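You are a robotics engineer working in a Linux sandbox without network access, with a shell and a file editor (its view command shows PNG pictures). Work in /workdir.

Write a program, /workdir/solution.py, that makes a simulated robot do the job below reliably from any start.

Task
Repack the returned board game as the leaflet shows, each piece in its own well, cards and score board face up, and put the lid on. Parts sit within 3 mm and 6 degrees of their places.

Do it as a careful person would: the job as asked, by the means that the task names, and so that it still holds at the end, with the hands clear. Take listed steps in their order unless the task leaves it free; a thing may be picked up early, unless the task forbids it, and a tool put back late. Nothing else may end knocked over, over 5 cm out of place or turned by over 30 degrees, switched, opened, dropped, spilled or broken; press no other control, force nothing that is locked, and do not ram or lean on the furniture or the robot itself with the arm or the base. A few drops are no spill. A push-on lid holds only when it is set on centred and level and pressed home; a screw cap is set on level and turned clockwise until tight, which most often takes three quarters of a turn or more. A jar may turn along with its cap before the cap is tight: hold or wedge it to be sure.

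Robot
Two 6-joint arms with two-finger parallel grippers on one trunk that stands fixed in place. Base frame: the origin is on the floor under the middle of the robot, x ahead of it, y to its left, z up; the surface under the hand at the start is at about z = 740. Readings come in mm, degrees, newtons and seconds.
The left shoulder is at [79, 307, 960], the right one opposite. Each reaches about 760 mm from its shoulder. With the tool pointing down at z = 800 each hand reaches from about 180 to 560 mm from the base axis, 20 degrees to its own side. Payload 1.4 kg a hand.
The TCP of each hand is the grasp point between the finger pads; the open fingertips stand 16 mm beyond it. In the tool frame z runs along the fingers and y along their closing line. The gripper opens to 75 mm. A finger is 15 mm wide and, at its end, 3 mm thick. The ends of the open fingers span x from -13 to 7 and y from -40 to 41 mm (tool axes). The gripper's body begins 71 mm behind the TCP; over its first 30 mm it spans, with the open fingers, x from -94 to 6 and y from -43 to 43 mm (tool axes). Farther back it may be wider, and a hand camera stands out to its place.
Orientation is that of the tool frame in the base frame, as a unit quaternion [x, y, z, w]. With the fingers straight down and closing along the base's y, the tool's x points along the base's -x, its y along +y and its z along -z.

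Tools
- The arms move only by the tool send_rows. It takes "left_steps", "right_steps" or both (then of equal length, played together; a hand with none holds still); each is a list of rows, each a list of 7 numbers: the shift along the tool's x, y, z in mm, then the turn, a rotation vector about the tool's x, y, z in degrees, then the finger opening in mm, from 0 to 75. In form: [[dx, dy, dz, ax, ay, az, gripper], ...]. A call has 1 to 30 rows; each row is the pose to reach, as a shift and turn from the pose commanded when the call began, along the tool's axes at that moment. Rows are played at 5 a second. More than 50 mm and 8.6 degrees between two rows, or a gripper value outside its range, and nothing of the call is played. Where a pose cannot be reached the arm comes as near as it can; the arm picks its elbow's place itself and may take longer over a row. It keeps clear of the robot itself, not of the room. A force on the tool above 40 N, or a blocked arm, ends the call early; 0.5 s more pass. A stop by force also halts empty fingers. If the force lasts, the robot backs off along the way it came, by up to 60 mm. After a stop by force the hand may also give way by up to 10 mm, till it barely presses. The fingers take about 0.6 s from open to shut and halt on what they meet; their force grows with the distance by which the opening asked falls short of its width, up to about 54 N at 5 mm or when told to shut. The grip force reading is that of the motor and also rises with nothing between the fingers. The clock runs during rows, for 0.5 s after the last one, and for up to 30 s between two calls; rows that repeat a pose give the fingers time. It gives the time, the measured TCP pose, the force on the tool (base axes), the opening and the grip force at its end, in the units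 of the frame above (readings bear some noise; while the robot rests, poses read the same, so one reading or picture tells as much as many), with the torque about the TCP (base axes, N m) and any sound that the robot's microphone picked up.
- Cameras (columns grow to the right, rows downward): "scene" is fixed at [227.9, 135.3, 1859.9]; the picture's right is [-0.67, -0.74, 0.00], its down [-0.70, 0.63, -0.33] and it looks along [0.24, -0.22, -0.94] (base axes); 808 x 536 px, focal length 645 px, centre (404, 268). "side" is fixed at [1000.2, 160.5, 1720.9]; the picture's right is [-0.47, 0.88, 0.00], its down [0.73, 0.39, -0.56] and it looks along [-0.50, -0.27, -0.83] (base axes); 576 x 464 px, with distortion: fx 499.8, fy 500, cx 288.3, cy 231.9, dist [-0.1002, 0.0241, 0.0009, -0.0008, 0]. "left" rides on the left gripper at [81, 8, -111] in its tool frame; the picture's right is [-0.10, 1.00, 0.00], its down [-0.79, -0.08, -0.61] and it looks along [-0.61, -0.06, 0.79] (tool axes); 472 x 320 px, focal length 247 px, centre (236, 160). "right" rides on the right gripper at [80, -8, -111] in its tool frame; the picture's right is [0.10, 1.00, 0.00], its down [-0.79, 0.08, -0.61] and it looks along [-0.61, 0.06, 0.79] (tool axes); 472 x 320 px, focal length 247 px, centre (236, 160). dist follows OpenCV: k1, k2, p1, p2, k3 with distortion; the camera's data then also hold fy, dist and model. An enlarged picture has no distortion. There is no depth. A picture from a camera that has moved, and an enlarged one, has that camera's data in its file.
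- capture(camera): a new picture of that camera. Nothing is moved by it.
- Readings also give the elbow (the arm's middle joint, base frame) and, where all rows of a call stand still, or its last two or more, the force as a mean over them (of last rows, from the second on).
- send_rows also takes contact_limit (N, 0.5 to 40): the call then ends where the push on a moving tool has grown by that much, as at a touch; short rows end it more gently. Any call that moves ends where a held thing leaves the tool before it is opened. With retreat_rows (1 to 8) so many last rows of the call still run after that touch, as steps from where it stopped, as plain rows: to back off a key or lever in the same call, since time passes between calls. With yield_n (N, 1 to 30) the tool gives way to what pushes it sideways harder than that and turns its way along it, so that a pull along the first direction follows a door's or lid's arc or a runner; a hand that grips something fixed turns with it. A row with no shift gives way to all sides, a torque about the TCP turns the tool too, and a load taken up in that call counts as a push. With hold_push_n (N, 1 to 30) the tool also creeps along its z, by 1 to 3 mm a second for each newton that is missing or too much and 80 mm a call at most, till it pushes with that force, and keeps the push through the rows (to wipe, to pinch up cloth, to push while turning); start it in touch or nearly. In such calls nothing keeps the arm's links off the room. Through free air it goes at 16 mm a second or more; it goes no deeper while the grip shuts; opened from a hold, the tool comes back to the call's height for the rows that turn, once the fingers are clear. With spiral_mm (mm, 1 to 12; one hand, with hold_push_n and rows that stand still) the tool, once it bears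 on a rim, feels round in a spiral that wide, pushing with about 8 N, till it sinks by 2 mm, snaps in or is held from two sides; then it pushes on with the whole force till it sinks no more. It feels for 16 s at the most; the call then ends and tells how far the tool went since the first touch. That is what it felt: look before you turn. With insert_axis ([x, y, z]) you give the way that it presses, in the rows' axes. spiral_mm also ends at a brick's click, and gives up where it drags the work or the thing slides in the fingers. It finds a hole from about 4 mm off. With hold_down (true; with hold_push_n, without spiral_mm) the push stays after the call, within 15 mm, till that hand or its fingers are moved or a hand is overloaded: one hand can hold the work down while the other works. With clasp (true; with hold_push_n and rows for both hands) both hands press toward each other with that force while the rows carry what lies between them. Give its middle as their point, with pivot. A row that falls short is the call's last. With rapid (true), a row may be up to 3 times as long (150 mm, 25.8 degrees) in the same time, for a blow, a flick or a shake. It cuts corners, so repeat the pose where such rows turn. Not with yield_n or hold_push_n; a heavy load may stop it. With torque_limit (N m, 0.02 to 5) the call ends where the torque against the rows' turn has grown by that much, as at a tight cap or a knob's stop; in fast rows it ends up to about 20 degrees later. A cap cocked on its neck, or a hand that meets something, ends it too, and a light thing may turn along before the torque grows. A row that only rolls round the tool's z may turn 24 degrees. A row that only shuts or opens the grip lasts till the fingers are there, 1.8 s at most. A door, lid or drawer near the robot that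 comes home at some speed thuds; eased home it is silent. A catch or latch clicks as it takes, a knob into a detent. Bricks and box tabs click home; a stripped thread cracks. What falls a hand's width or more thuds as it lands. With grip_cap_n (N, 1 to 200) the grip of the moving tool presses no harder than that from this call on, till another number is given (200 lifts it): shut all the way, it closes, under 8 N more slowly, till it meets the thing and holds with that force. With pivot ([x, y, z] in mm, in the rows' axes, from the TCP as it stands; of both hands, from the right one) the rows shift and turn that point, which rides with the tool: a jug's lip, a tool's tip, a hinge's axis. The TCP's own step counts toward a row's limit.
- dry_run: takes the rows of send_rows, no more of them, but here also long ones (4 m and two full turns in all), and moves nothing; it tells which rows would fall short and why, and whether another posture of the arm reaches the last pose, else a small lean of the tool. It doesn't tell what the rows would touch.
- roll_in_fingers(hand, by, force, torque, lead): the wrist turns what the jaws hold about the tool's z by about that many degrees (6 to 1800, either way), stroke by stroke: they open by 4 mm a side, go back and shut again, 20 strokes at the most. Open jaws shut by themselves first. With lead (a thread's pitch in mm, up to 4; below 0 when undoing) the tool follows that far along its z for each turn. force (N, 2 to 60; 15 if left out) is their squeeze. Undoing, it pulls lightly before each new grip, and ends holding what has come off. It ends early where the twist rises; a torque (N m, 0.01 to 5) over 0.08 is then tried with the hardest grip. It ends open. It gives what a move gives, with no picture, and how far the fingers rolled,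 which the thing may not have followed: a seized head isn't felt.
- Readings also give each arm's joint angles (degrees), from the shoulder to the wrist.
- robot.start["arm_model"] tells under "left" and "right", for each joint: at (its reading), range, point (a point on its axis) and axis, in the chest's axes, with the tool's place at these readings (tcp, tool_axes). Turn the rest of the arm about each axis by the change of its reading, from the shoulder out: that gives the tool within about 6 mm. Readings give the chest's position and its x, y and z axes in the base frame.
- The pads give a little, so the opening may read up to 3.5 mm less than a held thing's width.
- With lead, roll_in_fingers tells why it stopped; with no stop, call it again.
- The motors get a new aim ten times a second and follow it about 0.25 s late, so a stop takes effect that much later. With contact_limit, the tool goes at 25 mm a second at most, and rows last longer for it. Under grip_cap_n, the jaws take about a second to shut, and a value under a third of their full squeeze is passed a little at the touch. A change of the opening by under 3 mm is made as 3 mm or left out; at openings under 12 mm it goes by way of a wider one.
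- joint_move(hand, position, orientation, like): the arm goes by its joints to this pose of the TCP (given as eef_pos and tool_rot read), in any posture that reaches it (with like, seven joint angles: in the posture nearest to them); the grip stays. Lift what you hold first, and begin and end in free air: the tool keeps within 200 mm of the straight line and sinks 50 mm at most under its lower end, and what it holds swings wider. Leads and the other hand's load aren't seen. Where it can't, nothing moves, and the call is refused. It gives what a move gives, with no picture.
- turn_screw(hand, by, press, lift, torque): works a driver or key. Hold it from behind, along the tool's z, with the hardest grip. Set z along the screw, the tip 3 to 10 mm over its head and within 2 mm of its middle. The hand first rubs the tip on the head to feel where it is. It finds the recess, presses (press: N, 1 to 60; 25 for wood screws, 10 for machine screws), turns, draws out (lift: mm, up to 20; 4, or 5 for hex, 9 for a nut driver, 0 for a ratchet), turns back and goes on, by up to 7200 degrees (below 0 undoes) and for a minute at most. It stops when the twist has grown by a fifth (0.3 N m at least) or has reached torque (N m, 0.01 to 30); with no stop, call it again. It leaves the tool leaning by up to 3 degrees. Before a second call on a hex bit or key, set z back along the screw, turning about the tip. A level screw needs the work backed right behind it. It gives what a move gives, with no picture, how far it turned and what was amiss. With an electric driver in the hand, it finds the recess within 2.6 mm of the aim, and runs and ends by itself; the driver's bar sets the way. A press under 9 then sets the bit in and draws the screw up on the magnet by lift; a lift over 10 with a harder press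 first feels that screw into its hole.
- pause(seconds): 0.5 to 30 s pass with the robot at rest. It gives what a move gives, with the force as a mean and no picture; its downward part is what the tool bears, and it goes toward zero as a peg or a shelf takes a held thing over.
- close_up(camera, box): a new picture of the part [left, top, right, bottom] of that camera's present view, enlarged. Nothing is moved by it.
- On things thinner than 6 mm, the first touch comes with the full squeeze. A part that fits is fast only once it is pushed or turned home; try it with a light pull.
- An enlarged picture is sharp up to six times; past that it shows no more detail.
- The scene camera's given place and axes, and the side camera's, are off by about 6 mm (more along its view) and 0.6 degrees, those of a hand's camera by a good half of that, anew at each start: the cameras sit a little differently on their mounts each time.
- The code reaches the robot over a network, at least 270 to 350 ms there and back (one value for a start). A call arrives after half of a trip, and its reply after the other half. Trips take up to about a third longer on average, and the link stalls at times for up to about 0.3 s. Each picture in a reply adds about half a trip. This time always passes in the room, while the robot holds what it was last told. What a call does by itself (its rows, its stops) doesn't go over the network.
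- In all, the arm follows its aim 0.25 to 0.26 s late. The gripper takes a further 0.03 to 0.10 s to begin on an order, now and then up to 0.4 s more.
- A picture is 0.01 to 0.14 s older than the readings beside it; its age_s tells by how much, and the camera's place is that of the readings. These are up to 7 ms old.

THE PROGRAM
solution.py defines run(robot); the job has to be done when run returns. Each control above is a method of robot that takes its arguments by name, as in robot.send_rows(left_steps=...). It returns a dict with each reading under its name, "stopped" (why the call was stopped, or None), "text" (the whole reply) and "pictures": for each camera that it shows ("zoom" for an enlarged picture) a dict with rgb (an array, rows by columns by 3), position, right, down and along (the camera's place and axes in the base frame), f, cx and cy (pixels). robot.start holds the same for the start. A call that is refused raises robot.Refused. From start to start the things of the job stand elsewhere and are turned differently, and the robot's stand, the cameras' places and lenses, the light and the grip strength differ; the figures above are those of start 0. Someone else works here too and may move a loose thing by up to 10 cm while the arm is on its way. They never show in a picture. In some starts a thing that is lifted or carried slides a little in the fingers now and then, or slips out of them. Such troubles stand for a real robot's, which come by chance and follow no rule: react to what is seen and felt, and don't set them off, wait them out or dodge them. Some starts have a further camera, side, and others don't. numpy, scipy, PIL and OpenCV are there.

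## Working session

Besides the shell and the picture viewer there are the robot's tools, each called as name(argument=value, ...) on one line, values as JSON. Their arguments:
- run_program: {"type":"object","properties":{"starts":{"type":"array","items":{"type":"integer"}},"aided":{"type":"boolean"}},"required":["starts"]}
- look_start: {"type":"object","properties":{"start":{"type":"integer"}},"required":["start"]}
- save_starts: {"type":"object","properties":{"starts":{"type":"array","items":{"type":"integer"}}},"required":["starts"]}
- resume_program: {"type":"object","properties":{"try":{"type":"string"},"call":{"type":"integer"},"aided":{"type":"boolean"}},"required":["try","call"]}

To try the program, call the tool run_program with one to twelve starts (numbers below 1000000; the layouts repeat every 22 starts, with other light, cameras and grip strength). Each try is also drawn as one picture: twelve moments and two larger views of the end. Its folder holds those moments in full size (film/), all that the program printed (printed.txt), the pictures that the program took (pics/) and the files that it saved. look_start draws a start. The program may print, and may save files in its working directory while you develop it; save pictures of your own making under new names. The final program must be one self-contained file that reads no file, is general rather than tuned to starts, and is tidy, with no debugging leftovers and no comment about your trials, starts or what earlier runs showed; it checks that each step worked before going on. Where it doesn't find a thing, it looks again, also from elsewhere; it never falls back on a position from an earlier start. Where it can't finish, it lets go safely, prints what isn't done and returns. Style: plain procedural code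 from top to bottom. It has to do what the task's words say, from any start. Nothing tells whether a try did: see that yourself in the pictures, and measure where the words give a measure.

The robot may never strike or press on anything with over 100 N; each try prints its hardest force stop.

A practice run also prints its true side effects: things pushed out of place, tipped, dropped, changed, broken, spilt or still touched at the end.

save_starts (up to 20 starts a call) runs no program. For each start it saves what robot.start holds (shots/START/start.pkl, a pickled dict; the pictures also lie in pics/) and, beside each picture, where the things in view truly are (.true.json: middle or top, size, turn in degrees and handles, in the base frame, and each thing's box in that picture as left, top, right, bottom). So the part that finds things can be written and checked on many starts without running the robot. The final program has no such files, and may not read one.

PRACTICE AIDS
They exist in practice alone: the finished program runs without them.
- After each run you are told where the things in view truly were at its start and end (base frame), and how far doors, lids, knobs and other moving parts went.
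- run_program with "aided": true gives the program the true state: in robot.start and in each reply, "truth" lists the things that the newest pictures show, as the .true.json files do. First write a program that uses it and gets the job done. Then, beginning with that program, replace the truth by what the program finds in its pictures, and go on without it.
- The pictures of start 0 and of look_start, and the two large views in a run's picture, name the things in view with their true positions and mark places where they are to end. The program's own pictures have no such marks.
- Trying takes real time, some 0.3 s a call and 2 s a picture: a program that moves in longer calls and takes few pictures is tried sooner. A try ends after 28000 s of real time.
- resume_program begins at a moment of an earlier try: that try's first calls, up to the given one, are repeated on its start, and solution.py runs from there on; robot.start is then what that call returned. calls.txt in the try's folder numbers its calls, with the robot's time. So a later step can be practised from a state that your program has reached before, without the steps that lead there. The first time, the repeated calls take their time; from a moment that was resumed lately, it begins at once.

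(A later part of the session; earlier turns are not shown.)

```bash
cd /workdir && cat src/p5*.py; cat src/p7*.py
```

```text
# ---------------------------------------------------------------- keeping clear

TABLE_SOLID = (shift(500, 0, TABLE - 100), np.array([2000.0, 2000, 100]))


def obstacles(w, but=()):
    things = [thing for thing in w.things if not thing.holder and not any(thing is other for other in but)]
    return [TABLE_SOLID] + solids_of(w, things) + ([w.leaflet] if w.leaflet else [])


def gaps(points, solid):
    """How far points lie outside a solid; below 0 inside it."""
    pose, half = solid
    beyond = np.abs((points - pose[:3, 3]) @ pose[:3, :3]) - half
    return norm(np.maximum(beyond, 0), axis=-1) + np.minimum(beyond.max(-1), 0)


def clearance(poses, balls, solids):
    """For each pose, the least gap between the balls that ride on it and the solids."""
    points = carry(poses, balls[:, :3])
    middle = points.reshape(-1, 3).mean(0)
    size = norm(points - middle, axis=-1).max() + 100
    least = np.full(points.shape[:-2], 50.0)
    for solid in solids:
        if gaps(middle, solid) < size:
            least = np.minimum(least, (gaps(points, solid) - balls[:, 3]).min(-1))
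    return least


def footprint(thing, spacing=8.0):
    """Points round the waist of a thing's bounding block, as balls of no size."""
    half, level = thing.size / 2, 10.0 if thing.name == "box" else 0.0
    xs, ys, zs = (np.linspace(-h, h, int(2 * h / spacing) + 2) for h in half)
    if thing.size[2] > thing.size[0]:
        return np.array([(x, y, z, 0) for x in xs[[0, -1]] for y in ys[[0, -1]] for z in zs])
    return np.array([(x, y, level, 0) for x in xs for y in ys if x in xs[[0, -1]] or y in ys[[0, -1]]])


def held_by(w, hand):
    return next((piece for piece in w.pieces if piece.holder == hand), None)


def carried_balls(w, hand):
    """The hand and what it holds."""
    balls, piece = hand_points(w.arms[hand].width), held_by(w, hand)
    if piece:
        corners = np.vstack([footprint(piece, 20)[:, :3], block(*piece.size)])
        balls = np.vstack([balls, np.c_[carry(w.value[piece.name], corners), np.zeros(len(corners))]])
    return balls


# ---------------------------------------------------------------- moving

FRICTION = np.array([0.08, 0.36, 0.2, 0.42, 0.45, 0.45]) * DEG
DROOP = np.array([0, -0.05, -0.06, 0.03, 0, 0]) * DEG


def true_joints(w, hand, tool):
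    return joints_for(hand, shift(*shoulder(hand)) @ inv(w.value[hand + " base"]) @ tool)


def strain(w, hand, tools):
    """How awkward tool poses are for the arm: 0 if easy, inf if out of its reach."""
    joints = true_joints(w, hand, tools) - w.value[hand + " offset"]
    margin = np.nan_to_num(np.minimum(joints - JOINT_LOW, JOINT_HIGH - joints), nan=-1) / DEG
    room = stand_gap(hand, tools)
    cost = (ramp(margin, EASY_MARGIN, 4) ** 2).sum(-1) + ramp(room, 35, 15) ** 2
    return np.where((margin.min(-1) > 4) & (room > 15), cost, np.inf)


def joints_to_command(w, hand, tool):
    """The joint angles to ask for, so that the tool truly comes to a pose."""
    joints = true_joints(w, hand, tool)
    if not np.isfinite(joints).all():
        raise Trouble("a pose is out of the %s hand's reach" % hand)
    return joints - joint_error(w, hand, joints)


def note_reply(w, reply):
    for hand, arm in w.arms.items():
        joints = joints_for(hand, read_pose(reply, hand))
        note_joints(w, hand, joints if np.isfinite(joints).all() else arm.joints)
        arm.width, arm.force = reply[hand + "_gripper_width"], np.array(reply[hand + "_wrist_force"])


def play(w, paths, **options):
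    """Leads one hand, or both together, through lists of joint angles."""
    if any(((np.array(path) < JOINT_LOW - 8 * DEG * (np.arange(6) == 2)) | (np.array(path) > JOINT_HIGH)).any()
           or not np.isfinite(path).all() for path in paths.values()):
        raise Trouble("a way leads out of reach")
    for first in range(0, len(next(iter(paths.values()))), 30):
        rows = {}
        for hand, path in paths.items():
            arm = w.arms[hand]
            poses = [tool_at(hand, joints) for joints in path[first:first + 30]]
            rows[hand + "_steps"] = [(as_step(inv(arm.command) @ pose) / spread(1, 1)).tolist() + [arm.opening]
                                     for pose in poses]
            arm.planned, arm.parked = poses[-1], False
        try:
            reply = w.robot.send_rows(**rows, **options)
        except w.robot.Refused as refusal:
            raise Trouble("a move was refused: %s" % refusal)
        note_reply(w, reply)
        reason = reply["stopped"] or next((key for key in reply if "out of reach" in key), None)
        for hand in paths:
            w.arms[hand].command = read_pose(reply, hand) if reason else w.arms[hand].planned
        dbg_play(w, paths, reply)  #DBG
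        if reason:
            raise Trouble("a move ended early: %s" % reason)


def commanded_joints(w, hand):
    joints = joints_for(hand, w.arms[hand].command)
    return joints if np.isfinite(joints).all() else w.arms[hand].joints


def joint_way(hand, start, end, back=0.0):
    """Joint angles from start to end that ease in and out, with the shoulder drawn back on the way."""
    bow = np.array([0, -back, 0, 0, 0, 0])
    count = 1
    while True:
        share = np.linspace(0, 1, count + 1)[:, None]
        share = 0.5 * share + 0.25 * (1 - np.cos(np.pi * share))
        way = start + (end - start) * share + bow * np.sin(np.pi * share)
        poses = np.array([tool_at(hand, joints) for joints in way])
        steps = np.array([as_step(step) for step in inv(poses[:-1]) @ poses[1:]])
        excess = max(norm(steps[:, :3], axis=1).max() / 45, norm(steps[:, 3:], axis=1).max() / (8.2 * DEG))
        if excess <= 1:
            return list(way[1:]), poses[1:]
        count = max(count + 1, int(count * excess))


def swing(w, hand, joints, hold=2):
    """Goes to joint angles through free air."""
    balls, solids = carried_balls(w, hand), obstacles(w)
    ways = []
    for back in np.array([0, 4, 8, 14, 22, 32]) * DEG:
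        way, poses = joint_way(hand, commanded_joints(w, hand), joints, back)
        poses = np.array([w.arms[hand].command] + list(poses))
        spare = min(gap.min() - min(30, gap[0] - 3, gap[-1] - 3)
                    for gap in (clearance(poses, balls, solids), stand_gap(hand, poses)))
        ways.append((spare - 20 * back, way))
        if spare >= 0:
            break
    else:
        way = max(ways, key=lambda pair: pair[0])[1]
    play(w, {hand: way + way[-1:] * hold})


def travel(w, hand, tool, hold=2):
    swing(w, hand, joints_to_command(w, hand, tool), hold)


def slide(w, hand, tool, mm=15.0, hold=1):
    """Goes in a straight line to a pose."""
    start = commanded_joints(w, hand)
    start = w.value[hand + " base"] @ shift(*-shoulder(hand)) @ tool_at(hand, start + joint_error(w, hand, start))
    way = [joints_to_command(w, hand, pose) for pose in between(start, tool, mm, 5)]
    play(w, {hand: way + way[-1:] * hold})


def lead(w, ways, hold=1, loaded=False):
    """Takes hands from where they truly are through poses, asking each joint for as much more as friction holds back.

    Loaded hands also keep the push that they have.
    """
    paths = {}
    for hand, way in ways.items():
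        arm = w.arms[hand]
        moves = true_joints(w, hand, np.array(way)) - true_joints(w, hand, tool_pose(w, hand))
        going = np.clip((moves - np.vstack([np.zeros((4, 6)), moves])[:len(way)]) / (0.06 * DEG), -1, 1)
        extra = going * FRICTION + (1 - np.abs(going)) * arm.extra * loaded
        path = list((commanded_joints(w, hand) - arm.extra if loaded else arm.joints + DROOP) + moves + extra)
        paths[hand], arm.extra = path + path[-1:] * hold, extra[-1]
    play(w, paths)


def correction(now, goal, degrees):
    """The move that takes one pose to another, less the turns about the base axes that are too small to make."""
    spin = Rotation.from_matrix(goal[:3, :3] @ now[:3, :3].T).as_rotvec()
    spin *= np.abs(spin) > np.asarray(degrees) * DEG
    return as_pose(np.r_[goal[:3, 3], spin]) @ shift(*-now[:3, 3])


def close_in(w, hand, rider, goal, mm, degrees, tries=3, pace=4.0):
    """Steers a frame that rides on the tool to a goal, till the readings put it within mm on each axis."""
    for _ in range(tries):
        tool = tool_pose(w, hand)
        move = correction(tool @ rider, goal, degrees)
        if (np.abs((goal - tool @ rider)[:3, 3]) < mm).all() and np.allclose(move[:3, :3], np.eye(3)):
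            return
        lead(w, {hand: between(tool, move @ tool, pace, 2)})


def set_fingers(w, hand, opening, hold=1, **options):
    w.arms[hand].opening = float(np.clip(opening, 0, 75))
    play(w, {hand: [commanded_joints(w, hand)] * (1 + hold)}, **options)


def rise(w, hand, height=95.0):
    """Lifts the hand until all that it carries is that high above the table, or as far as it reaches."""
    tool, balls = tool_pose(w, hand), carried_balls(w, hand)
    lack = TABLE + height - (carry(tool, balls[:, :3])[:, 2] - balls[:, 3]).min()
    for lift in np.arange(lack, 0, -10):
        for target in (raised(tool, lift), shift(-0.3 * lift, 0, lift) @ tool):
            if np.isfinite(strain(w, hand, target)):
                return slide(w, hand, target, 22, 0)


def park(w, hand):
    """Swings an arm out of the way and out of the scene camera's view; what it holds stays over the mat."""
    arm, pose = w.arms[hand], tool_at(hand, PARKED)
    if arm.parked:
        return
    if w.overview:
        rise(w, hand)
        if held_by(w, hand):
            return swing(w, hand, WAITING)
        swing(w, hand, PARKED, 0)
    try:
        note_reply(w, w.robot.joint_move(hand=hand, position=pose[:3, 3].tolist(),
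                                         orientation=Rotation.from_matrix(pose[:3, :3]).as_quat().tolist()))
        arm.command = pose
    except w.robot.Refused:
        swing(w, hand, PARKED)
    arm.parked = True


def viewpoints(w, hand, point, distances, leans=(0,), margin=35):
    """Tool poses from which the hand's camera sees a point, with their costs."""
    mount, away = w.value[hand], point - shoulder(hand)
    bearings = np.arctan2(away[1], away[0]) + np.arange(-90, 91, 15) * DEG
    tilts = np.array([-25, -12, 0, 12, 25, 38])
    axes = (turn(Z, bearings)[:, None, None] @ turn(Y, -tilts * DEG)[:, None] @ turn(X, np.array(leans) * DEG)
            @ DOWN).reshape(-1, 4, 4)
    tools = np.concatenate([shift(*point) @ axes @ shift(*-carry(mount, [(0, -0.17 * d, d)])[0]) for d in distances])
    cost = strain(w, hand, tools) + (1 + (tools @ mount)[:, 2, 2]) * 2
    tools, cost = tools[np.isfinite(cost)], cost[np.isfinite(cost)]
    if len(tools):
        solids = obstacles(w)
        free = clearance(tools, carried_balls(w, hand)[::3], solids) > margin
        free &= ~blocked((tools @ mount)[:, :3, 3], point, [s for s in solids if gaps(point, s) > 1])
        tools, cost = tools[free], cost[free]
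    return tools, cost


def go_and_see(w, hand, point, distances, like=None):
    """Takes the hand's camera to where it sees a point, if possible in a posture like a given one."""
    tools, cost = viewpoints(w, hand, point, distances)
    if not len(tools):
        return False
    like = w.arms[hand].joints if like is None else true_joints(w, hand, like)
    rise(w, hand, 60)
    travel(w, hand, tools[np.argmin(cost + norm(true_joints(w, hand, tools) - like, axis=1))], 3)
    return True




# ---------------------------------------------------------------- planning grips

REACH_IN = np.array([0.0, 12, 30, 52, 75])
OPEN_TO_GRIP, OPEN_TO_RELEASE = 14.0, 6.0
SPOTS = np.array([(x, y) for x in range(250, 540, 40) for y in range(-400, 401, 40)], float)
# By how many degrees a piece may lean when it is let go on the mat.
LEANS, LEANS_AT_NEED = (0, -8, 8, -15, 15), (0, -8, 8, -15, 15, -25, 25, -40, 40)


def approach(tools, distances, upright=False):
    """For each tool pose, poses on the way to it: from straight above, or else half along the fingers."""
    back = np.array([0, 0, 1.0]) - (0 if upright else 1) * tools[..., :3, 2]
    ways = np.repeat(tools[..., None, :, :], len(distances), -3)
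    ways[..., :3, 3] += (back / norm(back, axis=-1, keepdims=True))[..., None, :] * np.array(distances)[:, None]
    return ways


def best_way(w, hand, ways, opening, near, far, extra=0.0, slack=0.0):
    """The least cost among ways of the tool, and that way's index.

    The hand may pass close by the near solids, and should keep well clear of the far ones.
    A plan that is under way is given some mm of slack.
    """
    costs = strain(w, hand, ways).max(1) + 2 * (1 + ways[:, 0, 2, 2]) + extra
    balls, best = hand_points(min(opening, 75)), (np.inf, 0)
    for k in np.argsort(costs):
        if costs[k] >= best[0]:
            break
        gap = clearance(ways[k], balls, far).min()
        if gap > 3 - slack and clearance(ways[k], balls, near).min() > 1 - slack:
            best = min(best, (costs[k] + 2 * ramp(gap, 18, 3) ** 2, k))
    return best


def opening_for(w, thing, pose, grip):
    return min(grip[1] + (OPEN_TO_RELEASE + 1 if is_in_box(w, pose) else OPEN_TO_GRIP), 75)


def way_to_thing(w, hand, thing, pose, grip, like=None, slack=0.0):
    """The cost of a grip on a thing at rest at a pose, and the best way round to take it."""
    poses = pose @ thing.turns
    tools = poses @ grip[0]
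    near, far = [TABLE_SOLID, (pose, thing.size / 2 - 1)], obstacles(w, [thing])[1:]
    if is_in_box(w, pose):
        near, far = near + far, []
    extra = 0 if like is None else np.nan_to_num(norm(true_joints(w, hand, tools) - like, axis=1))
    cost, k = best_way(w, hand, approach(tools, REACH_IN), opening_for(w, thing, pose, grip), near, far, extra, slack)
    return cost, poses[k]


def way_to_rest(w, hand, piece, place, grip, leans=LEANS, slack=0.0):
    """The cost of putting a piece down at a place with a grip, its pose there, and the tool's."""
    best = (np.inf, place, None)
    for lean in leans:
        if abs(lean) / 4 < best[0]:
            leaning = grip[0] @ shift(*PAD) @ turn(Y, lean * DEG) @ shift(*-PAD)
            cost, pose = way_to_thing(w, hand, piece, place, (leaning, grip[1]), slack=slack)
            lift = TABLE - extent(piece, pose @ leaning @ inv(grip[0]))[0][2]
            best = cheapest(best, (cost + abs(lean) / 4, pose, raised(pose @ leaning, lift)))
    return best


def way_to_seat(w, hand, piece, grip, box, slack=0.0):
    """The cost of putting a piece into a box with a grip, and the pose in the box at which to let it go."""
    seats, opening = piece.seat @ piece.turns, grip[1] + OPEN_TO_RELEASE
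    balls = hand_points(opening)
    drops = np.maximum(0, INSERT_TOP + 2 - (carry(seats @ grip[0], balls[:, :3])[..., 2] - balls[:, 3]).min(1))
    seats[:, 2, 3] += drops
    tools = box @ seats @ grip[0]
    upright = -tools[:, 2, 2]
    fits = (upright > np.cos((26 + 4 * slack) * DEG)) & (extent(piece, piece.seat)[0][2] + drops < piece.rim - 2.5)
    # The camera should see the piece over the box's wall.
    corners, eyes = carry(seats, block(*piece.size)) + (0, 0, 10), (seats @ grip[0] @ w.value[hand])[:, None, :3, 3]
    crossings = corners + (eyes - corners) * np.maximum(BOX_TOP - corners[..., 2:], 0) / (eyes - corners)[..., 2:]
    hidden = (np.abs(crossings[..., :2]) > (BOX_X - WALL, BOX_Y - WALL)).any(-1).mean(-1)
    extra = np.where(fits, 12 * (1 - upright) + 3 * hidden, np.inf)
    packed = [other for other in w.pieces if other.packed]
    near = [(box @ shift(*middle), half) for middle, half in w.box.solids]
    near += [(box @ other.seat, other.size / 2) for other in packed]
    far = obstacles(w, packed + [piece, w.box]) if norm((box - pose_of(w, w.box))[:3]) < 5 else []
    cost, k = best_way(w, hand, approach(tools, REACH_IN[:4], True), opening, near, far, extra, slack)
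    return cost, seats[k]


def possible(options):
    """The options that can be done, cheapest first; each begins with its cost."""
    return sorted((option for option in options if np.isfinite(option[0])), key=lambda option: option[0])


def cheapest(*options):
    return min(options, key=lambda option: option[0])


def grips_on(w, piece):
    """The grips on a piece; in the box also those by the very fingertips, with what they cost."""
    backs = (0, 3, 5.5) if is_in_box(w, pose_of(w, piece)) else (0,)
    return [(back / 3, (pose @ shift(z=-back), width)) for back in backs for pose, width in piece.grips]


def ways_in(w, piece, box):
    return possible((cost + way_to_seat(w, hand, piece, grip, box)[0], hand, grip)
                    for hand in HANDS for cost, grip in grips_on(w, piece))


def direct_plan(w, piece, pose, entries):
    """The cost, the hand and the grip with which a piece best goes from a pose into its well."""
    best = (np.inf, None, None)
    for cost, hand, grip in entries:
        if cost < best[0]:
            best = cheapest(best, (cost + way_to_thing(w, hand, piece, pose, grip)[0], hand, grip))
    return best


def free_spots(w, thing, keep_clear=()):
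    """Places on the mat with room for a thing, each with a cost that grows as the room shrinks."""
    points = np.c_[SPOTS, np.full(len(SPOTS), TABLE + 8)]
    solids = obstacles(w, [thing])[1:] + list(keep_clear)
    room = np.min([gaps(points, solid) for solid in solids], 0) - thing.size.max() / 2
    cost = np.where(room > 18, 2 * ramp(room, 70, 18) ** 2, np.inf) + norm(SPOTS - pose_of(w, thing)[:2, 3], axis=1) / 600
    return possible(zip(cost, SPOTS))


def resting_plans(w, piece, hand, grip, rest, keep_clear=(), leans=LEANS):
    """Where a hand could put a piece down with a grip: the cost and the pose, for the best few places."""
    tilts = np.degrees(np.arccos(np.clip(-(rest @ piece.turns @ grip[0])[:, 2, 2], -1, 1)))
    if tilts.min() > 60 + max(leans):
        return []
    spots = [(cost + abs(norm(spot - shoulder(hand)[:2]) - 360) / 120, spot) for cost, spot in free_spots(w, piece, keep_clear)]
    return possible((cost + way[0], way[1]) for cost, spot in possible(spots)[:6]
                    for pose in lying_ways(piece, rest, spot, 0.5 * piece.size.max(), 45 * DEG)
                    for way in [way_to_rest(w, hand, piece, pose, grip, leans)])


def staging_plan(w, piece, entries, keep_clear=()):
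    """The cost, the hand, the grip and the pose for setting a piece down where it is easily put into its well."""
    pose = pose_of(w, piece)
    picks = possible((cost + way_to_thing(w, hand, piece, pose, grip)[0], hand, grip)
                     for hand in HANDS for cost, grip in grips_on(w, piece))
    best = (np.inf, None, None, None)
    for wrong_way, rest in possible((12 * round(tipping(piece, rest, piece.seat) / (90 * DEG)), rest) for rest in piece.rests):
        for first, hand, grip in picks:
            if first + wrong_way >= best[0]:
                break
            for second, place in resting_plans(w, piece, hand, grip, rest, keep_clear)[:10]:
                if first + second + wrong_way < best[0]:
                    third = wrong_way or min(direct_plan(w, piece, place, entries)[0], 8)
                    best = cheapest(best, (first + second + third, hand, grip, place))
    return best
```

```bash
cd /workdir && cat src/p6*.py; cat src/pz*.py; cat dev/dbg.py
```

```text
# ---------------------------------------------------------------- finding the things

WORK_MIDDLE, WORK_HALF = np.array([490.0, 0]), np.array([370.0, 640])
TILTS = [turn(Z, way) @ turn(Y, tilt * DEG) @ turn(Z, -way) for tilt, count in ((0, 1), (18, 6), (36, 9)) for way in around(count)]
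LOOKOUTS = (("left", 560, 280), ("left", 330, 330), ("right", 600, -330), ("right", 330, -300),
            ("left", 420, 20), ("right", 640, -20), ("left", 700, 420))


def lying_ways(thing, rest, place, fineness, coarsest=15 * DEG):
    """Poses of a thing at rest at a place, turned every way that makes a difference."""
    upright = abs(rest[2, 2]) > 0.99
    if upright and thing.round:
        return on_table(*place[:2]) @ rest[None]
    span = 2 * np.pi / (len(thing.turns) if upright else len(thing.turns) // len(EVERY_WAY))
    step = min(fineness / thing.size.max(), coarsest)
    return on_table(*place[:2]) @ turn(Z, around(int(span / step), span)) @ rest


def is_taken(w, place):
    """Whether a thing that has been found already stands at a place."""
    return any(gaps(np.r_[place[:2], pose[2, 3]], (pose, half)) < 4
               for pose, half in solids_of(w, [thing for thing in w.things if not thing.holder]))


def best_match(w, view, thing, rest, near, reach):
    """The score and the pose of a thing at rest within reach of a pose."""
    if thing.size.max() > 100:
        poses = shift(*near[:3, 3]) @ turn(Z, np.arange(-8, 9, 2) * DEG) @ shift(*-near[:3, 3]) @ near
    else:
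        poses = lying_ways(thing, rest, near[:3, 3], 6)
    return match(w, view, thing, poses, reach)[0]


def tipping(thing, pose, other):
    """The least angle by which a thing has to be tipped from one pose to lie as in another."""
    return np.arccos(np.clip(((pose @ thing.turns)[:, 2, :3] @ other[2, :3]).max(), -1, 1))


def rest_of(thing, pose):
    """The way of lying on the table that is most like a pose."""
    return min(thing.rests, key=lambda rest: tipping(thing, pose, rest))


def is_on_mat(thing, pose):
    rest = rest_of(thing, pose)
    return pose[2, 3] < TABLE + rest[2, 3] + 4 and tipping(thing, pose, rest) < 8 * DEG


def is_in_box(w, pose):
    return w.box.found and gaps(pose[:3, 3], (pose_of(w, w.box), w.box.size / 2 + (0, 0, 50))) < 0


def best_start(w, view, thing, starts, doubt, reach):
    """Takes a thing to be at that one of several poses from which its edges fit best, and gives that fit's share."""
    shares = []
    for start in starts:
        suppose(w, thing, start, doubt, thing.holder)
        shares.append(fit(w, view, thing, reach=reach, need=np.inf))
    suppose(w, thing, starts[np.argmax(shares)], doubt, thing.holder)
    return max(shares)


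def settle_on(w, view, thing, pose):
    """Takes a thing to lie at a matched pose and fits its edges; the box is tried both ways round."""
    if thing is w.box:
        best_start(w, view, thing, pose @ turn(Z, around(2)), flat_spread(6, 3), 5)
        pose = pose_of(w, thing)
    suppose(w, thing, pose, flat_spread(20, 10))
    share = fit(w, view, thing, reach=4 if thing.size.max() > 100 else 2.5, need=0.3)
    if share < 0.3:
        suppose(w, thing, pose, flat_spread(5, 4))
    return share


def search(w, view, wanted):
    """Looks for things all over a picture, and takes a closer look at each likely place."""
    hints = [(score, thing, rest, pose) for thing in wanted for rest in thing.rests
             for score, pose in match(w, view, thing, lying_ways(thing, rest, WORK_MIDDLE, 20), WORK_HALF, from_above=True)
             if score > 0.25]
    hints.sort(key=lambda hint: -hint[0] - hint[1].size.max() / 500)
    tried = []
    for _, thing, _, pose in hints:
        place = pose[:3, 3]
        if thing.found or is_taken(w, place) or any(thing is other and norm(place - at) < 12 for other, at in tried):
            continue
        rivals = [(other, rest, near) for _, other, rest, near in hints if not other.found
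                  and norm(near[:2, 3] - place[:2]) < 12 and (other.size.max() > 100) == (thing.size.max() > 100)]
        tried += [(other, place) for other, _, _ in rivals]
        close = take_close_view(w, view.camera, carry(pose, block(*thing.size)), 30)
        (score, pose), winner = max(((best_match(w, close, other, rest, near, 14), other) for other, rest, near in rivals),
                                    key=lambda result: result[0][0])
        dbg("search", view.camera, thing.name, place, "->", winner.name, round(score, 2), [(o.name, round(best_match(w, close, o, r, n, 14)[0], 2)) for o, r, n in rivals])  #DBG
        if score > (0.4 if winner.size.max() > 100 else 0.56) and not is_taken(w, pose[:3, 3]):
            settle_on(w, close, winner, pose)


def table_colours(w, points):
    """The colours that the last overview shows at points of the table, and whether it shows them."""
    pixels = project(w.overview, carry(inv(w.value["scene"]), np.c_[points, np.full(len(points), TABLE)]))
    return sample(w.overview, pixels[None])[0], in_sight(w.overview, pixels, [], 1)


def find_leaflet(w):
    """Marks off the leaflet's stand: the large pale patch at the far side of the table."""
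    grid = np.stack(np.meshgrid(np.arange(620, 900, 5.0), np.arange(-560, 560, 5.0), indexing="ij"), -1)
    rgb, seen = table_colours(w, grid.reshape(-1, 2))
    paper = (likeness(w.overview, rgb, "grey") > 0.5) & seen
    for pose, half in solids_of(w, w.things):
        paper &= gaps(np.c_[grid.reshape(-1, 2), np.full(len(rgb), pose[2, 3])], (pose, half)) > 8
    paper = cv2.morphologyEx(paper.reshape(grid.shape[:2]).astype(np.uint8), cv2.MORPH_OPEN, np.ones((2, 2), np.uint8))
    count, labels, stats, _ = cv2.connectedComponentsWithStats(paper)
    w.leaflet = shift(870, 0, TABLE + 150), np.array([150.0, 400, 150])
    if count > 1 and stats[1:, cv2.CC_STAT_AREA].max() > 300:
        sheet = labels == 1 + stats[1:, cv2.CC_STAT_AREA].argmax()
        front = grid[sheet.argmax(0), np.arange(sheet.shape[1])][sheet.any(0)]
        slants = np.tan(np.arange(-25, 26) * DEG)
        slant = slants[np.argmin([np.mean(x - x.min()) for x in front[:, 0] - slants[:, None] * front[:, 1]])]
        axes = turn(Z, -np.arctan(slant))
        local = front @ axes[:2, :2]
        edge = np.percentile(local[:, 0], 20)
        low, high = local[local[:, 0] < edge + 40, 1].min(), local[local[:, 0] < edge + 40, 1].max()
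        w.leaflet = axes @ shift(edge + 146, (low + high) / 2, TABLE + 150), np.array([150, (high - low) / 2 + 8, 150])


def still_there(w, thing):
    """Whether the overview shows something other than mat where a thing should lie."""
    pose, view = pose_of(w, thing), w.overview
    top = thing.parts[0][0]
    outline = project(view, carry(inv(w.value["scene"]) @ pose, top))
    outline = outline[hull(outline)[0]]
    inside = np.vstack([outline.mean(0) + share * (outline - outline.mean(0)) for share in (0.3, 0.55, 0.8)])
    if not in_sight(view, inside, [], 1).all():
        return True
    mat = (likeness(view, sample(view, inside[None]), "mat") * in_sight(view, inside, hand_outlines(w, view), 4)).mean()
    dbg("  there", thing.name, round(float(mat), 2)) if mat > 0.42 or (mat > 0.15 and thing.size.max() > 100) else None  #DBG
    return mat < (0.25 if thing.size.max() > 100 else 0.55)


def survey(w):
    """Parks the arms, checks that the loose things are where they were, and looks for those that are not."""
    for hand in HANDS:
        park(w, hand)
    w.overview = take_view(w, "scene")
    loose = [thing for thing in w.things if not thing.packed and not thing.holder]
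    for thing in loose:
        thing.found = thing.found and still_there(w, thing)
        if thing.die and not thing.found:
            thing.lines = []
    search(w, w.overview, [thing for thing in loose if not thing.found])
    follow_box(w)
    if w.leaflet is None:
        find_leaflet(w)
    if not w.calibrated and w.box.found:
        calibrate(w)
    for piece in w.pieces:
        if w.box.found and not piece.found and pose_of(w, piece)[2, 3] > 0:
            search_near(w, piece, pose_of(w, piece)[:2, 3])
    for hand, x, y in LOOKOUTS:
        if all(thing.found for thing in loose):
            break
        park(w, other_hand(hand))
        if go_and_see(w, hand, np.array([x, y, TABLE]), (400, 460)):
            search(w, take_view(w, hand), [thing for thing in loose if not thing.found])
    for piece in w.pieces:
        if w.box.found and not piece.found:
            search_near(w, piece, pose_of(w, w.box)[:2, 3])


def other_hand(hand):
    return "left" if hand == "right" else "right"


def follow_box(w):
    """Keeps the packed pieces with the box."""
    for piece in w.pieces:
        if piece.packed:
            suppose(w, piece, nearest_turn(piece, pose_of(w, w.box) @ piece.seat, pose_of(w, piece)), spread(1, 2))


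def is_seated(w, camera, piece):
    """Looks whether a piece lies in its well."""
    seat = nearest_turn(piece, piece.seat, inv(pose_of(w, w.box)) @ pose_of(w, piece))
    view = take_close_view(w, camera, carry(pose_of(w, w.box) @ seat, block(*piece.size)), 14)
    fit(w, view, w.box, need=0.5, surprise=5)
    suppose(w, piece, pose_of(w, w.box) @ seat, spread((1, 1, 0.7), (1, 1, 2)))
    share = fit(w, view, piece, reach=3, need=0.6)
    piece.found = piece.packed = share >= 0.6 and is_in_well(w, piece)
    dbg("SEAT", piece.name, piece.packed, round(share, 2), (inv(pose_of(w, w.box)) @ pose_of(w, piece) - seat)[:3, 3])  #DBG
    return piece.packed


def is_in_well(w, piece):
    pose = inv(pose_of(w, w.box)) @ pose_of(w, piece)
    return ((np.abs(pose - piece.seat)[:3, 3] < (3, 3, 2)).all() and tipping(piece, pose, piece.seat) < 5 * DEG)


def look_from_new_side(w, point, sides):
    """Takes a hand's camera to see a point from another side than those in the list, and gives that hand."""
    options = []
    for hand in HANDS:
        tools, costs = viewpoints(w, hand, point, (200, 250, 330))
        eyes = (tools @ w.value[hand])[:, :3, 3]
        costs = costs + norm(eyes - point, axis=1) / 100 + w.arms[hand].parked + 3 * bool(held_by(w, hand))
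        costs += sum(4 * ramp(norm(eyes - side, axis=1), 140, 40) for side in sides)
        options += [(cost, hand, tool, eye) for cost, tool, eye in zip(costs, tools, eyes)]
    if not options:
        return None
    _, hand, tool, eye = cheapest(*options)
    sides.append(eye)
    take_over(w, hand)
    travel(w, hand, tool, 3)
    return hand


def is_explained(w, view, piece, pose):
    """Whether another piece shows a piece's colour where that would be in a picture."""
    to_camera = inv(camera_belief(w, view.camera)[0])
    pixel, own = project(view, (to_camera @ pose)[None, :3, 3]), piece.parts[0][1].replace("mint", "green")
    return any(outside(pixel, project(view, carry(to_camera @ pose_of(w, other), points)))[0] < 4
               for other in w.pieces if other.found and other is not piece for points, colour in other.parts + other.marks
               if colour and colour.replace("mint", "green") == own)


def search_near(w, piece, place):
    """Looks from close by for a piece that may lie anyhow about a place: in the box, or on another thing."""
    point, sides = np.r_[place, TABLE + INSERT_TOP], []
    by_box = norm(place - pose_of(w, w.box)[:2, 3]) < 150
    for _ in range(3):
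        hand = look_from_new_side(w, point, sides)
        if not hand:
            return
        if by_box:
            see(w, hand, w.box)
            if is_seated(w, hand, piece):
                return
        view = take_view(w, hand)
        hints = [hint for rest in piece.rests for hint in
                 match(w, view, piece, raised(lying_ways(piece, rest, place, 8), INSERT_TOP), 120, ground="any")]
        hints = [hint for hint in hints if hint[0] > 0.3 and not is_explained(w, view, piece, hint[1])]
        if not hints:
            continue
        score, pose = max(hints, key=lambda hint: hint[0])
        view = take_close_view(w, hand, carry(pose, block(*piece.size)), 18)
        level = np.concatenate([lying_ways(piece, rest, (0, 0), 8, 22 * DEG) for rest in piece.rests])
        level[:, :3, 3] = 0
        starts = [match(w, view, piece, shift(*pose[:3, 3]) @ tilt @ level, 14, True, ground="any")[0][1] for tilt in TILTS]
        share = best_start(w, view, piece, starts, spread(14, 12), 3.5)
        dbg("NEAR", piece.name, round(score, 2), round(share, 2), pose_of(w, piece)[:3, 3], pose_of(w, piece)[:3, 2])  #DBG
        if share >= 0.55:
            fit(w, view, piece, reach=3.5)
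            hand = look_from_new_side(w, pose_of(w, piece)[:3, 3], sides)
            if hand and by_box:
                see(w, hand, w.box)
            if hand and follow(w, view_of(w, hand, piece, 18), piece):
                piece.packed = is_in_well(w, piece)
                dbg("NEAR", piece.name, piece.packed, pose_of(w, piece)[:3, 3], pose_of(w, piece)[:3, 2])  #DBG
                return
        piece.found = False


# ---------------------------------------------------------------- measuring the robot's own errors

def calibrate(w):
    """Looks at the box from several postures of each arm, and at the fingertips."""
    views = []
    for hand in HANDS:
        middle = pose_of(w, w.box)[:3, 3] + (0, 0, 30)
        tools, cost = viewpoints(w, hand, middle, (270, 330, 400), (-18, 0, 18), 48)
        if not len(tools):
            continue
        joints = true_joints(w, hand, tools) * (2, 1, 1, 1, 1.5, 0.6)
        chosen = [int(np.argmin(cost))]
        while len(chosen) < 6:
            chosen.append(int(np.argmax(norm(joints[:, None] - joints[chosen], axis=2).min(1) - 0.4 * cost)))
        for k in chosen[:1] + sorted(chosen[1:], key=lambda k: joints[k, 5]):
            try:
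                travel(w, hand, tools[k], 3)
            except Trouble:
                continue
            view = take_view(w, hand)
            score, start = best_match(w, view, w.box, np.eye(4), pose_of(w, w.box), 45)
            if score > 0.2 and fit(w, view, w.box, start, 7, 0.6) >= 0.6:
                views.append((view, w.arms[hand].lead))
        park(w, hand)
    if len(views) < 4:
        w.box.found = False
        raise Trouble("the hands do not see the box where it was")
    # The first fits began far from the truth, so the same pictures are weighed once more.
    known = {thing.name: pose_of(w, thing) for thing in w.things if thing.found}
    w.cov = w.first_cov.copy()
    for thing in w.things:
        if thing.found:
            suppose(w, thing, known[thing.name], flat_spread(10, 3))
    for view, lead in views:
        note_joints(w, view.camera, view.joints)
        w.arms[view.camera].lead = lead
        fit(w, view, w.box, reach=5, need=0.6)
    for hand in HANDS:
        note_joints(w, hand, PARKED)
        measure_fingers(w, hand)
    fit(w, view_of(w, "scene", w.box, 20), w.box, reach=6, need=0.6)
    w.calibrated = True


def measure_fingers(w, hand):
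    """Finds where the camera sits on the hand, from the fingertips in its pictures."""
    for y in (300, 200, 400):
        travel(w, hand, on_table(330, y * HANDS[hand]) @ shift(z=170) @ DOWN)
        shares = []
        for opening in (70, 30):
            set_fingers(w, hand, opening, 3)
            pieces = hand_pieces(w.arms[hand].width + 0.2)
            tips = new_thing(None, (40, 40, 40), list(zip(pieces, ("dark", "dark", None, None))), holder=hand)
            view = take_close_view(w, hand, carry(tool_pose(w, hand), np.vstack(pieces[:2])), 8)
            shares.append(fit(w, view, tips, reach=9, need=0.7))
        if min(shares) >= 0.7:
            break
    park(w, hand)


# ---------------------------------------------------------------- the job

def free_hands(w):
    """Opens the hands, unless they still hold a piece."""
    if w.clasped:
        unclasp_lid(w)
        w.lid.found = False
    for hand, arm in w.arms.items():
        if arm.opening == 0:
            set_fingers(w, hand, 0, 2)
        piece = held_by(w, hand)
        if piece and arm.width < piece.width / 2:
            suppose(w, piece, pose_of(w, piece), spread(5, 5))
            piece.found = False
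        if arm.opening == 0 and not held_by(w, hand):
            set_fingers(w, hand, arm.width + 10, 2)


def next_step(w):
    """Does the first thing that is still to do."""
    for piece in w.pieces:
        if piece.holder:
            return lay_down(w, piece)
    missing = [thing.name for thing in w.things if not thing.found]
    if missing:
        raise Trouble("not found: " + ", ".join(missing))
    if not box_is_placed(w):
        w.box.tries += 1
        return place_box(w)
    for piece in w.pieces:
        if not piece.packed:
            if piece is w.pieces[-1]:
                inspect(w, w.pieces[:-1])
            piece.tries += 1
            return pack(w, piece)
    w.lid.tries += 1
    close_box(w)


def run(robot):
    robot = _Count(robot)  #DBG
    w = new_world(robot)
    troubles, look_round = 0, True
    look_round = dbg_load(w)  #DBG
    while not w.lid.packed and troubles < 7 and max(thing.tries for thing in w.things) < 12:
        try:
            if look_round:
                free_hands(w)
                survey(w)
                dbg_state(w)  #DBG
            look_round = False
            dbg_save(w)  #DBG
            next_step(w)
        except Trouble as trouble:
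            print("Trouble: %s." % trouble)
            dbg("TROUBLE", trouble)  #DBG
            troubles, look_round = troubles + 1, True
            troubles += 3 * ("not found" in str(trouble))  #DBG
    free_hands(w)
    for hand in HANDS:
        park(w, hand)
    left = [thing.name for thing in w.pieces + [w.lid] if not thing.packed]
    print("Not done: %s." % ", ".join(left) if left else "The game is packed and its lid is on.")
import os as _os, pickle as _pickle, time as _time
_D=Record(n=0,log=None,save=True,last=None,keep=True,t0=_time.time())
np.set_printoptions(precision=2,suppress=True,linewidth=200)
def dbg(*a):
    if _D.log is None: _D.log=open('log.txt','w') if _D.save else open('/dev/null','w')
    print(*a,*(['t=%.0f/%.0f'%(getattr(_D,'clock',0),_time.time()-_D.t0)] if a and str(a[0]).isupper() else []),file=_D.log,flush=True)
def dbg_fit(w,view,thing,L):
    if L['need']==np.inf and _D.save: return
    _D.n+=1; _D.last=L
    st=as_step(inv(L['expected'])@L['pose']); R=L['world'][:3,:3]
    dbg('  fit',_D.n,view.camera,thing.name,'f%d n%d share %.2f'%(view.f,len(L['points']),L['share']),'step',R@st[:3],R@st[3:]/DEG,'chi %.1f'%np.sqrt(st@inv(L['prior'])@st),'' if L['share']>=L['need'] else 'REJECT')
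    im=np.clip(view.rgb[...,::-1],0,255).astype(np.uint8).copy()
    for u,e,c in zip(project(view,carry(L['pose'],L['points'])),L['errors'],L['clear']):
        cv2.circle(im,(int(u[0]*4-2),int(u[1]*4-2)),3,(0,255,0) if abs(e)<L['tolerance'] and c>.3 else (255,0,255),-1,cv2.LINE_AA,2)
    cv2.putText(im,'%d %s %.2f'%(_D.n,thing.name,L['share']),(4,16),0,.55,(255,255,255),1,cv2.LINE_AA)
    _D.im=im
    if _D.save:
        _os.makedirs('dbg',exist_ok=True); cv2.imwrite('dbg/%04d.jpg'%_D.n,im,[1,85])
        if _D.keep: _pickle.dump(dict(view=Record(**{**view.__dict__,'rgb':np.round(view.rgb).astype(np.uint8)}),name=thing.name,pose=L['pose'],expected=L['expected'],prior=L['prior'],outlines=L['outlines'],camera=L['camera'],solids=L['solids'],share=L['share'],held=thing.holder,width={h:a.width for h,a in w.arms.items()},mount=w.value.get(view.camera)),open('dbg/%04d.pkl'%_D.n,'wb'))
def dbg_play(w,paths,reply):
    for h in paths:
        e=as_step(inv(w.arms[h].command)@read_pose(reply,h))
        bad=reply['stopped'] or [k for k in reply if 'out of reach' in k]
        if bad or norm(reply[h+'_wrist_force'])>14: dbg('  play',h,'t=%.0f'%reply['clock'],'err',w.arms[h].command[:3,:3]@e[:3],'F',reply[h+'_wrist_force'],bad or '')
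    _D.clock=reply['clock']
    if _D.save:
        with open('joints.txt','a') as f:
            for h in paths: print(_D.calls,h,len(paths[h]),*np.round(commanded_joints(w,h)/DEG,3),*np.round(w.arms[h].joints/DEG,3),*reply[h+'_wrist_force'],*np.round(tool_pose(w,h)[:3,3],2),file=f)
def dbg_state(w):
    for h in HANDS: dbg(h,'off',w.value[h+' offset']/DEG,'base',as_step(shift(*-shoulder(h))@w.value[h+' base'])/spread(1,1),'mount',w.value[h][:3,3],'given',w.arms[h].mount[:3,3])
    for t in w.things: dbg('   ',t.name,t.found and (pose_of(w,t)[:3,3],round(yaw_of(pose_of(w,t))/DEG,1),round(pose_of(w,t)[2,2],2)),'packed' if t.packed else '')
    dbg('leaflet',w.leaflet and (w.leaflet[0][:3,3],yaw_of(w.leaflet[0])/DEG,w.leaflet[1]))

_D.resume=None
class _Count:
    def __init__(s,robot):
        s._r=robot; s._n=0; s.start=robot.start; s.Refused=robot.Refused
        if _D.resume: s._n=_D.resume[1]; s.start=_pickle.load(open(_D.resume[0]+'/state/start.pkl','rb'))
        _os.makedirs('state',exist_ok=True); _pickle.dump({k:v for k,v in s.start.items()},open('state/start.pkl','wb'))
    def __getattr__(s,k):
        f=getattr(s._r,k)
        def g(**kw):
            s._n+=1; _D.calls=s._n
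            r=f(**kw)
            for key in r:
                if 'sound' in key or 'heard' in key: dbg('  sound',key,r[key])
            return r
        return g
_STATIC=('parts','marks','solids','rests','turns','grips','seat','rim','size','edges','kinds','round')
def dbg_save(w):
    d={k:v for k,v in w.__dict__.items() if k not in ('robot','box','lid','pieces','things')}
    th=[{k:v for k,v in t.__dict__.items() if k not in _STATIC} for t in w.things]
    _pickle.dump((d,th),open('state/%04d.pkl'%w.robot._n,'wb')); dbg('== state',w.robot._n)
def dbg_load(w):
    if not _D.resume: return True
    d,th=_pickle.load(open('%s/state/%04d.pkl'%_D.resume,'rb')); w.__dict__.update(d)
    for t,x in zip(w.things,th): t.__dict__.update(x)
    for h in HANDS:
        if h+' bend' not in w.value: add_unknown(w,h+' bend',np.zeros(6),np.zeros(6))
    return False
```

```bash
cd /workdir && cat src/p8*.py
```

```text
# ---------------------------------------------------------------- keeping things in sight

def find_again(w, view, thing, reach):
    """Matches and fits a thing that lies about where it was; tells whether it is there."""
    pose = pose_of(w, thing)
    if is_on_mat(thing, pose):
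        score, start = best_match(w, view, thing, rest_of(thing, pose), pose, reach)
        start, doubt = nearest_turn(thing, start, pose), flat_spread(2, 3)
    else:
        (score, start), doubt = match(w, view, thing, [pose], reach, ground="any")[0], spread(2, 3)
    moved = as_step(inv(pose) @ start) / spread(10, 10)
    dbg("  again", thing.name, round(score, 2), moved * 10)  #DBG
    if score < 0.2:
        return False
    if np.abs(moved).max() > 1:
        suppose(w, thing, start, 4 * doubt)
    loosen(w, thing, doubt)
    return fit(w, view, thing, start, 6 if thing.size.max() > 100 else 3.5, 0.55) >= 0.55


def follow(w, view, thing, need=0.55):
    """Fits a thing that should lie where it was, but may have been pushed."""
    if fit(w, view, thing, need=need, surprise=5) >= need:
        return True
    loosen(w, thing, flat_spread(4, 2) if is_on_mat(thing, pose_of(w, thing)) else spread(3, 4))
    return fit(w, view, thing, reach=5, need=need) >= need or find_again(w, view, thing, 30)


def see(w, camera, thing, margin=8.0):
    if not follow(w, view_of(w, camera, thing, margin), thing):
        thing.found = False
        raise Trouble("the %s is not where it was" % thing.name)
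    if thing is w.box:
        follow_box(w)


def see_held(w, piece, view=None):
    """Looks how a piece sits in the fingers, and raises Slid if that has changed much."""
    hand, held = piece.holder, w.value[piece.name]
    if w.arms[hand].width < piece.width / 2:
        raise Trouble("the %s has slipped out of the fingers" % piece.name)
    view = view or view_of(w, hand, piece, 12)
    loosen(w, piece, spread((0.25, 0.1, 0.25), (0.2, 1, 0.2)))
    share = fit(w, view, piece, need=0.72, surprise=4)
    if share >= 0.72:
        return
    cov, pads = w.cov.copy(), tool_pose(w, hand) @ shift(*PAD)
    slides = [pads @ shift(0.8 * mm, 0, 0.6 * mm) @ turn(Y, degrees * DEG) @ shift(*-PAD) @ held
              for degrees in (0, -12, 12, -26, 26, -42, 42) for mm in (0, -3.5, 3.5, -7, 7)]
    better = best_start(w, view, piece, slides, spread((3, 0.3, 3), (0.7, 10, 0.7)), 2.5)
    dbg("  slide?", round(share, 2), round(better, 2))  #DBG
    if better > max(share + 0.12, 0.55):
        fit(w, view, piece)
        slid = as_step(shift(*-PAD) @ w.value[piece.name] @ inv(held) @ shift(*PAD))
        dbg("  slid", slid / spread(1, 1))  #DBG
        if np.abs(slid / spread(2, 4)).max() > 1:
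            raise Slid("the %s has slid in the fingers" % piece.name)
    else:
        w.cov, w.value[piece.name] = cov, held
        if fit(w, view, piece, need=0.35, surprise=4) < 0.35:
            raise Trouble("the %s is not seen in the fingers" % piece.name)


def read_pips(w, view, die):
    """Notes which face a die shows; its pips tell well how it sits in the fingers."""
    spots = carry(inv(camera_belief(w, view.camera)[0]) @ pose_of(w, die), PIP_SPOTS)
    rgb = sample(view, project(view, spots)[None])[0]
    die.lines = pips(PIP_SPOTS[rgb.min(1) > 0.45 * rgb.max(1)])


def locate(w, hand, thing):
    """Makes sure that nothing has been moved, and finds a thing exactly from the hand above it."""
    w.overview = take_view(w, "scene")
    gone = [other for other in w.things if other.found and not other.packed and not still_there(w, other)]
    view = view_of(w, hand, thing, 24)
    if thing.die:
        thing.lines = []
    if gone or not find_again(w, view, thing, 22):
        for other in gone or [thing]:
            other.found = False
        raise Trouble("the %s is not where it was" % (gone or [thing])[0].name)
    if thing.die:
        read_pips(w, view, thing)


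# ---------------------------------------------------------------- handling the pieces

GRIP_FORCE = 25
SLACK = 2.5
CARRY_HEIGHT = BOX_TOP + 14


def take_over(w, hand):
    park(w, other_hand(hand))
    rise(w, hand)


def pick_up(w, hand, piece, grip):
    take_over(w, hand)
    w.arms[hand].opening = opening_for(w, piece, pose_of(w, piece), grip)
    tool = way_to_thing(w, hand, piece, pose_of(w, piece), grip)[1] @ grip[0]
    travel(w, hand, approach(tool, REACH_IN)[-1])
    locate(w, hand, piece)
    cost, pose = way_to_thing(w, hand, piece, pose_of(w, piece), grip, true_joints(w, hand, tool), SLACK)
    if not np.isfinite(cost):
        raise Trouble("the %s cannot be gripped as planned" % piece.name)
    seize = inv(pose_of(w, piece)) @ pose @ grip[0]
    above = extent(piece, pose)[1][2] + 4 - carry(pose @ grip[0], [(0, 0, 16)])[0, 2]
    for distance, mm in ((min(above / 0.88, 40), 2.0), (0, 1.5), (0, 1.2)):
        goal = approach(pose_of(w, piece) @ seize, [distance])[0]
        close_in(w, hand, shift(*PAD), goal @ shift(*PAD), mm, 1.5, pace=8 if distance else 4)
        if mm > 1.2:
            see(w, hand, piece)
    # The shutting fingers push the piece to their middle and turn it square with their pads.
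    off = as_step(shift(*-PAD) @ inv(tool_pose(w, hand)) @ pose_of(w, piece) @ seize @ shift(*PAD))
    dbg("  grip error", off / spread(1, 1))  #DBG
    held = shift(*PAD) @ as_pose(off * (1, 0, 1, 0, 1, 0)) @ shift(*-PAD) @ inv(seize)
    set_fingers(w, hand, 0, 3, grip_cap_n=GRIP_FORCE)
    dbg("  width", w.arms[hand].width, grip[1])  #DBG
    if abs(w.arms[hand].width - grip[1] + 1) > 4.5:
        piece.found = False
        raise Trouble("the fingers missed the %s" % piece.name)
    suppose(w, piece, tool_pose(w, hand) @ held, spread((1, 0.35, 1), (1, 2, 0.7)), hand)
    piece.width = grip[1]
    slide(w, hand, approach(tool_pose(w, hand), [22], is_in_box(w, pose))[0], 6, 0)
    rise(w, hand, CARRY_HEIGHT)


def grip_on(w, piece):
    return inv(w.value[piece.name]), piece.width


def despite_slides(w, step, piece, *details):
    """Does a step with a piece that is held, and begins it anew when the piece slides in the fingers."""
    for _ in range(5):
        try:
            see_held(w, piece)
            return step(w, piece, *details)
        except Slid:
            rise(w, piece.holder, CARRY_HEIGHT)
    raise Trouble("the %s keeps sliding in the fingers" % piece.name)


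def release(w, piece, rest, doubt):
    """Opens the fingers a little, and draws the hand back from a piece that should come to rest at a pose."""
    hand = piece.holder
    set_fingers(w, hand, piece.width + OPEN_TO_RELEASE, 2)
    suppose(w, piece, rest, doubt)
    tool = tool_pose(w, hand)
    lead(w, {hand: between(tool, approach(tool, [38])[0], 6, 2)})


def put_down(w, piece, place, watch=True):
    """Sets a piece that is held down on the mat."""
    hand = piece.holder
    cost, place, tool = way_to_rest(w, hand, piece, place, grip_on(w, piece), LEANS_AT_NEED, SLACK)
    if not np.isfinite(cost):
        raise Trouble("the %s cannot be put down as planned" % piece.name)
    travel(w, hand, approach(tool, [CARRY_HEIGHT])[0])
    if watch:
        see_held(w, piece)
    close_in(w, hand, shift(*PAD), approach(tool, [8])[0] @ shift(*PAD), 1.5, 1.5, pace=8)
    drop = extent(piece, pose_of(w, piece))[0][2] - TABLE + 2.5
    for _ in range(3):
        start = tool_pose(w, hand)
        lead(w, {hand: between(start, raised(start, -drop), 2, 2)})
        dbg("  touch", drop, (start - tool_pose(w, hand))[2, 3], w.arms[hand].force)  #DBG
        if (start - tool_pose(w, hand))[2, 3] < drop - 1.5:
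            break
        drop = 3.5
    release(w, piece, shift(*(pose_of(w, piece) - place)[:2, 3]) @ place, flat_spread(2, 3))
    see(w, hand, piece, 24)


def lay_down(w, piece):
    """Puts a piece that is held back on the mat, however it may sit in the fingers."""
    plans = possible(plan for rest in piece.rests
                     for plan in resting_plans(w, piece, piece.holder, grip_on(w, piece), rest, leans=LEANS_AT_NEED))
    if not plans:
        raise Trouble("there is no place to put the %s down" % piece.name)
    put_down(w, piece, plans[0][1], False)


def insert(w, piece):
    """Lowers a piece that is held into its well, watching both, and lets it go there."""
    hand = piece.holder
    cost, free = way_to_seat(w, hand, piece, grip_on(w, piece), pose_of(w, w.box), SLACK)
    if not np.isfinite(cost):
        raise Trouble("the %s is not held so that it can go into its well" % piece.name)
    low, high = extent(piece, free)
    depth = piece.rim - low[2]
    turns = np.array([2, 2, np.degrees(1 / (high - low)[:2].max())]).clip(0.4)

    def steer(height, aside=(0, 0), mm=0.0, tries=1, pace=1.5):
        goal = pose_of(w, w.box) @ shift(*aside, depth + height) @ free
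        close_in(w, hand, w.value[piece.name], goal, mm, turns, tries, pace)

    def look():
        """Where the piece is against the mouth of its well."""
        view = view_of(w, hand, piece, 22)
        see_held(w, piece, view)
        if fit(w, view, w.box, need=0.6, surprise=5) < 0.6:
            see(w, hand, w.box)
        dbg("  look", as_step(inv(free) @ inv(pose_of(w, w.box)) @ pose_of(w, piece))[3:] / DEG, (inv(pose_of(w, w.box)) @ pose_of(w, piece) - free)[:3, 3] - (0, 0, depth), w.arms[hand].force)  #DBG
        return (inv(pose_of(w, w.box)) @ pose_of(w, piece) - free)[:3, 3] - (0, 0, depth)

    travel(w, hand, raised(pose_of(w, w.box) @ free, CARRY_HEIGHT - low[2]) @ inv(w.value[piece.name]))
    see_held(w, piece)
    see(w, hand, w.box)
    steer(9, mm=2.0, tries=2, pace=8)
    see_held(w, piece)
    see(w, hand, w.box)
    toward = (inv(pose_of(w, w.box)) @ tool_pose(w, hand))[:2, 0]
    for aside in np.array([0, 0, 1.0, -1.0, 0, 2.0, -2.0])[:, None] * toward:
        for _ in range(3):
            steer(2.5, aside, (0.7, 0.7, 1.2), 3, 3)
            if np.abs(look()[:2] - aside).max() < 0.9:
                break
        for height in (-1, -5):
            steer(max(height, -depth - 1), aside)
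        if look()[2] < -2.8:
            break
    else:
        raise Trouble("the %s does not go into its well" % piece.name)
    for _ in range(2):
        steer(-depth - 1, aside, (3, 3, 2.2), 1, 2)
    release(w, piece, pose_of(w, piece), spread(2, 4))
    see(w, hand, w.box)
    if not is_seated(w, hand, piece):
        raise Trouble("the %s has not settled in its well" % piece.name)


def set_aside(w, piece, entries, keep_clear=(), limit=np.inf):
    """Moves a piece to a better place on the mat, if one is found at a cost under the limit."""
    cost, hand, grip, place = staging_plan(w, piece, entries, keep_clear)
    dbg("STAGE", piece.name, round(cost, 1), hand, None if place is None else place[:3, 3])  #DBG
    if cost < limit:
        pick_up(w, hand, piece, grip)
        despite_slides(w, put_down, piece, place)
    return cost < limit


def make_room(w, piece, keep_clear=()):
    """Moves the nearest neighbour away from a piece that cannot be gripped."""
    place = pose_of(w, piece)[:3, 3]
    others = possible((gaps(place, solids_of(w, [other])[0]), other) for other in w.pieces
                      if other is not piece and not other.packed)
    for distance, other in others:
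        if distance < 190 and set_aside(w, other, [], list(keep_clear) + [(shift(*place), np.full(3, 190.0))]):
            return
    raise Trouble("no hand can grip the %s" % piece.name)


def pack(w, piece):
    """Takes a piece one step towards its well."""
    entries = ways_in(w, piece, pose_of(w, w.box))
    cost, hand, grip = direct_plan(w, piece, pose_of(w, piece), entries)
    dbg("PACK", piece.name, round(cost, 1), hand, grip and np.degrees(np.arccos(-(piece.seat @ grip[0])[2, 2])).round())  #DBG
    if cost > 3 and set_aside(w, piece, entries, limit=cost - 1):
        return
    if not np.isfinite(cost):
        return make_room(w, piece)
    pick_up(w, hand, piece, grip)
    despite_slides(w, insert, piece)


def inspect(w, pieces):
    """Looks once more whether pieces lie in their wells, before they are covered."""
    sides = []
    for _ in range(3):
        hand = look_from_new_side(w, np.mean([pose_of(w, piece)[:3, 3] for piece in pieces], 0) + (0, 0, 18), sides)
        see(w, hand or "scene", w.box)
        pieces = [piece for piece in pieces if not is_seated(w, hand or "scene", piece)]
        if not pieces:
            return
    raise Trouble("the %s is no longer in its well" % pieces[0].name)
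```

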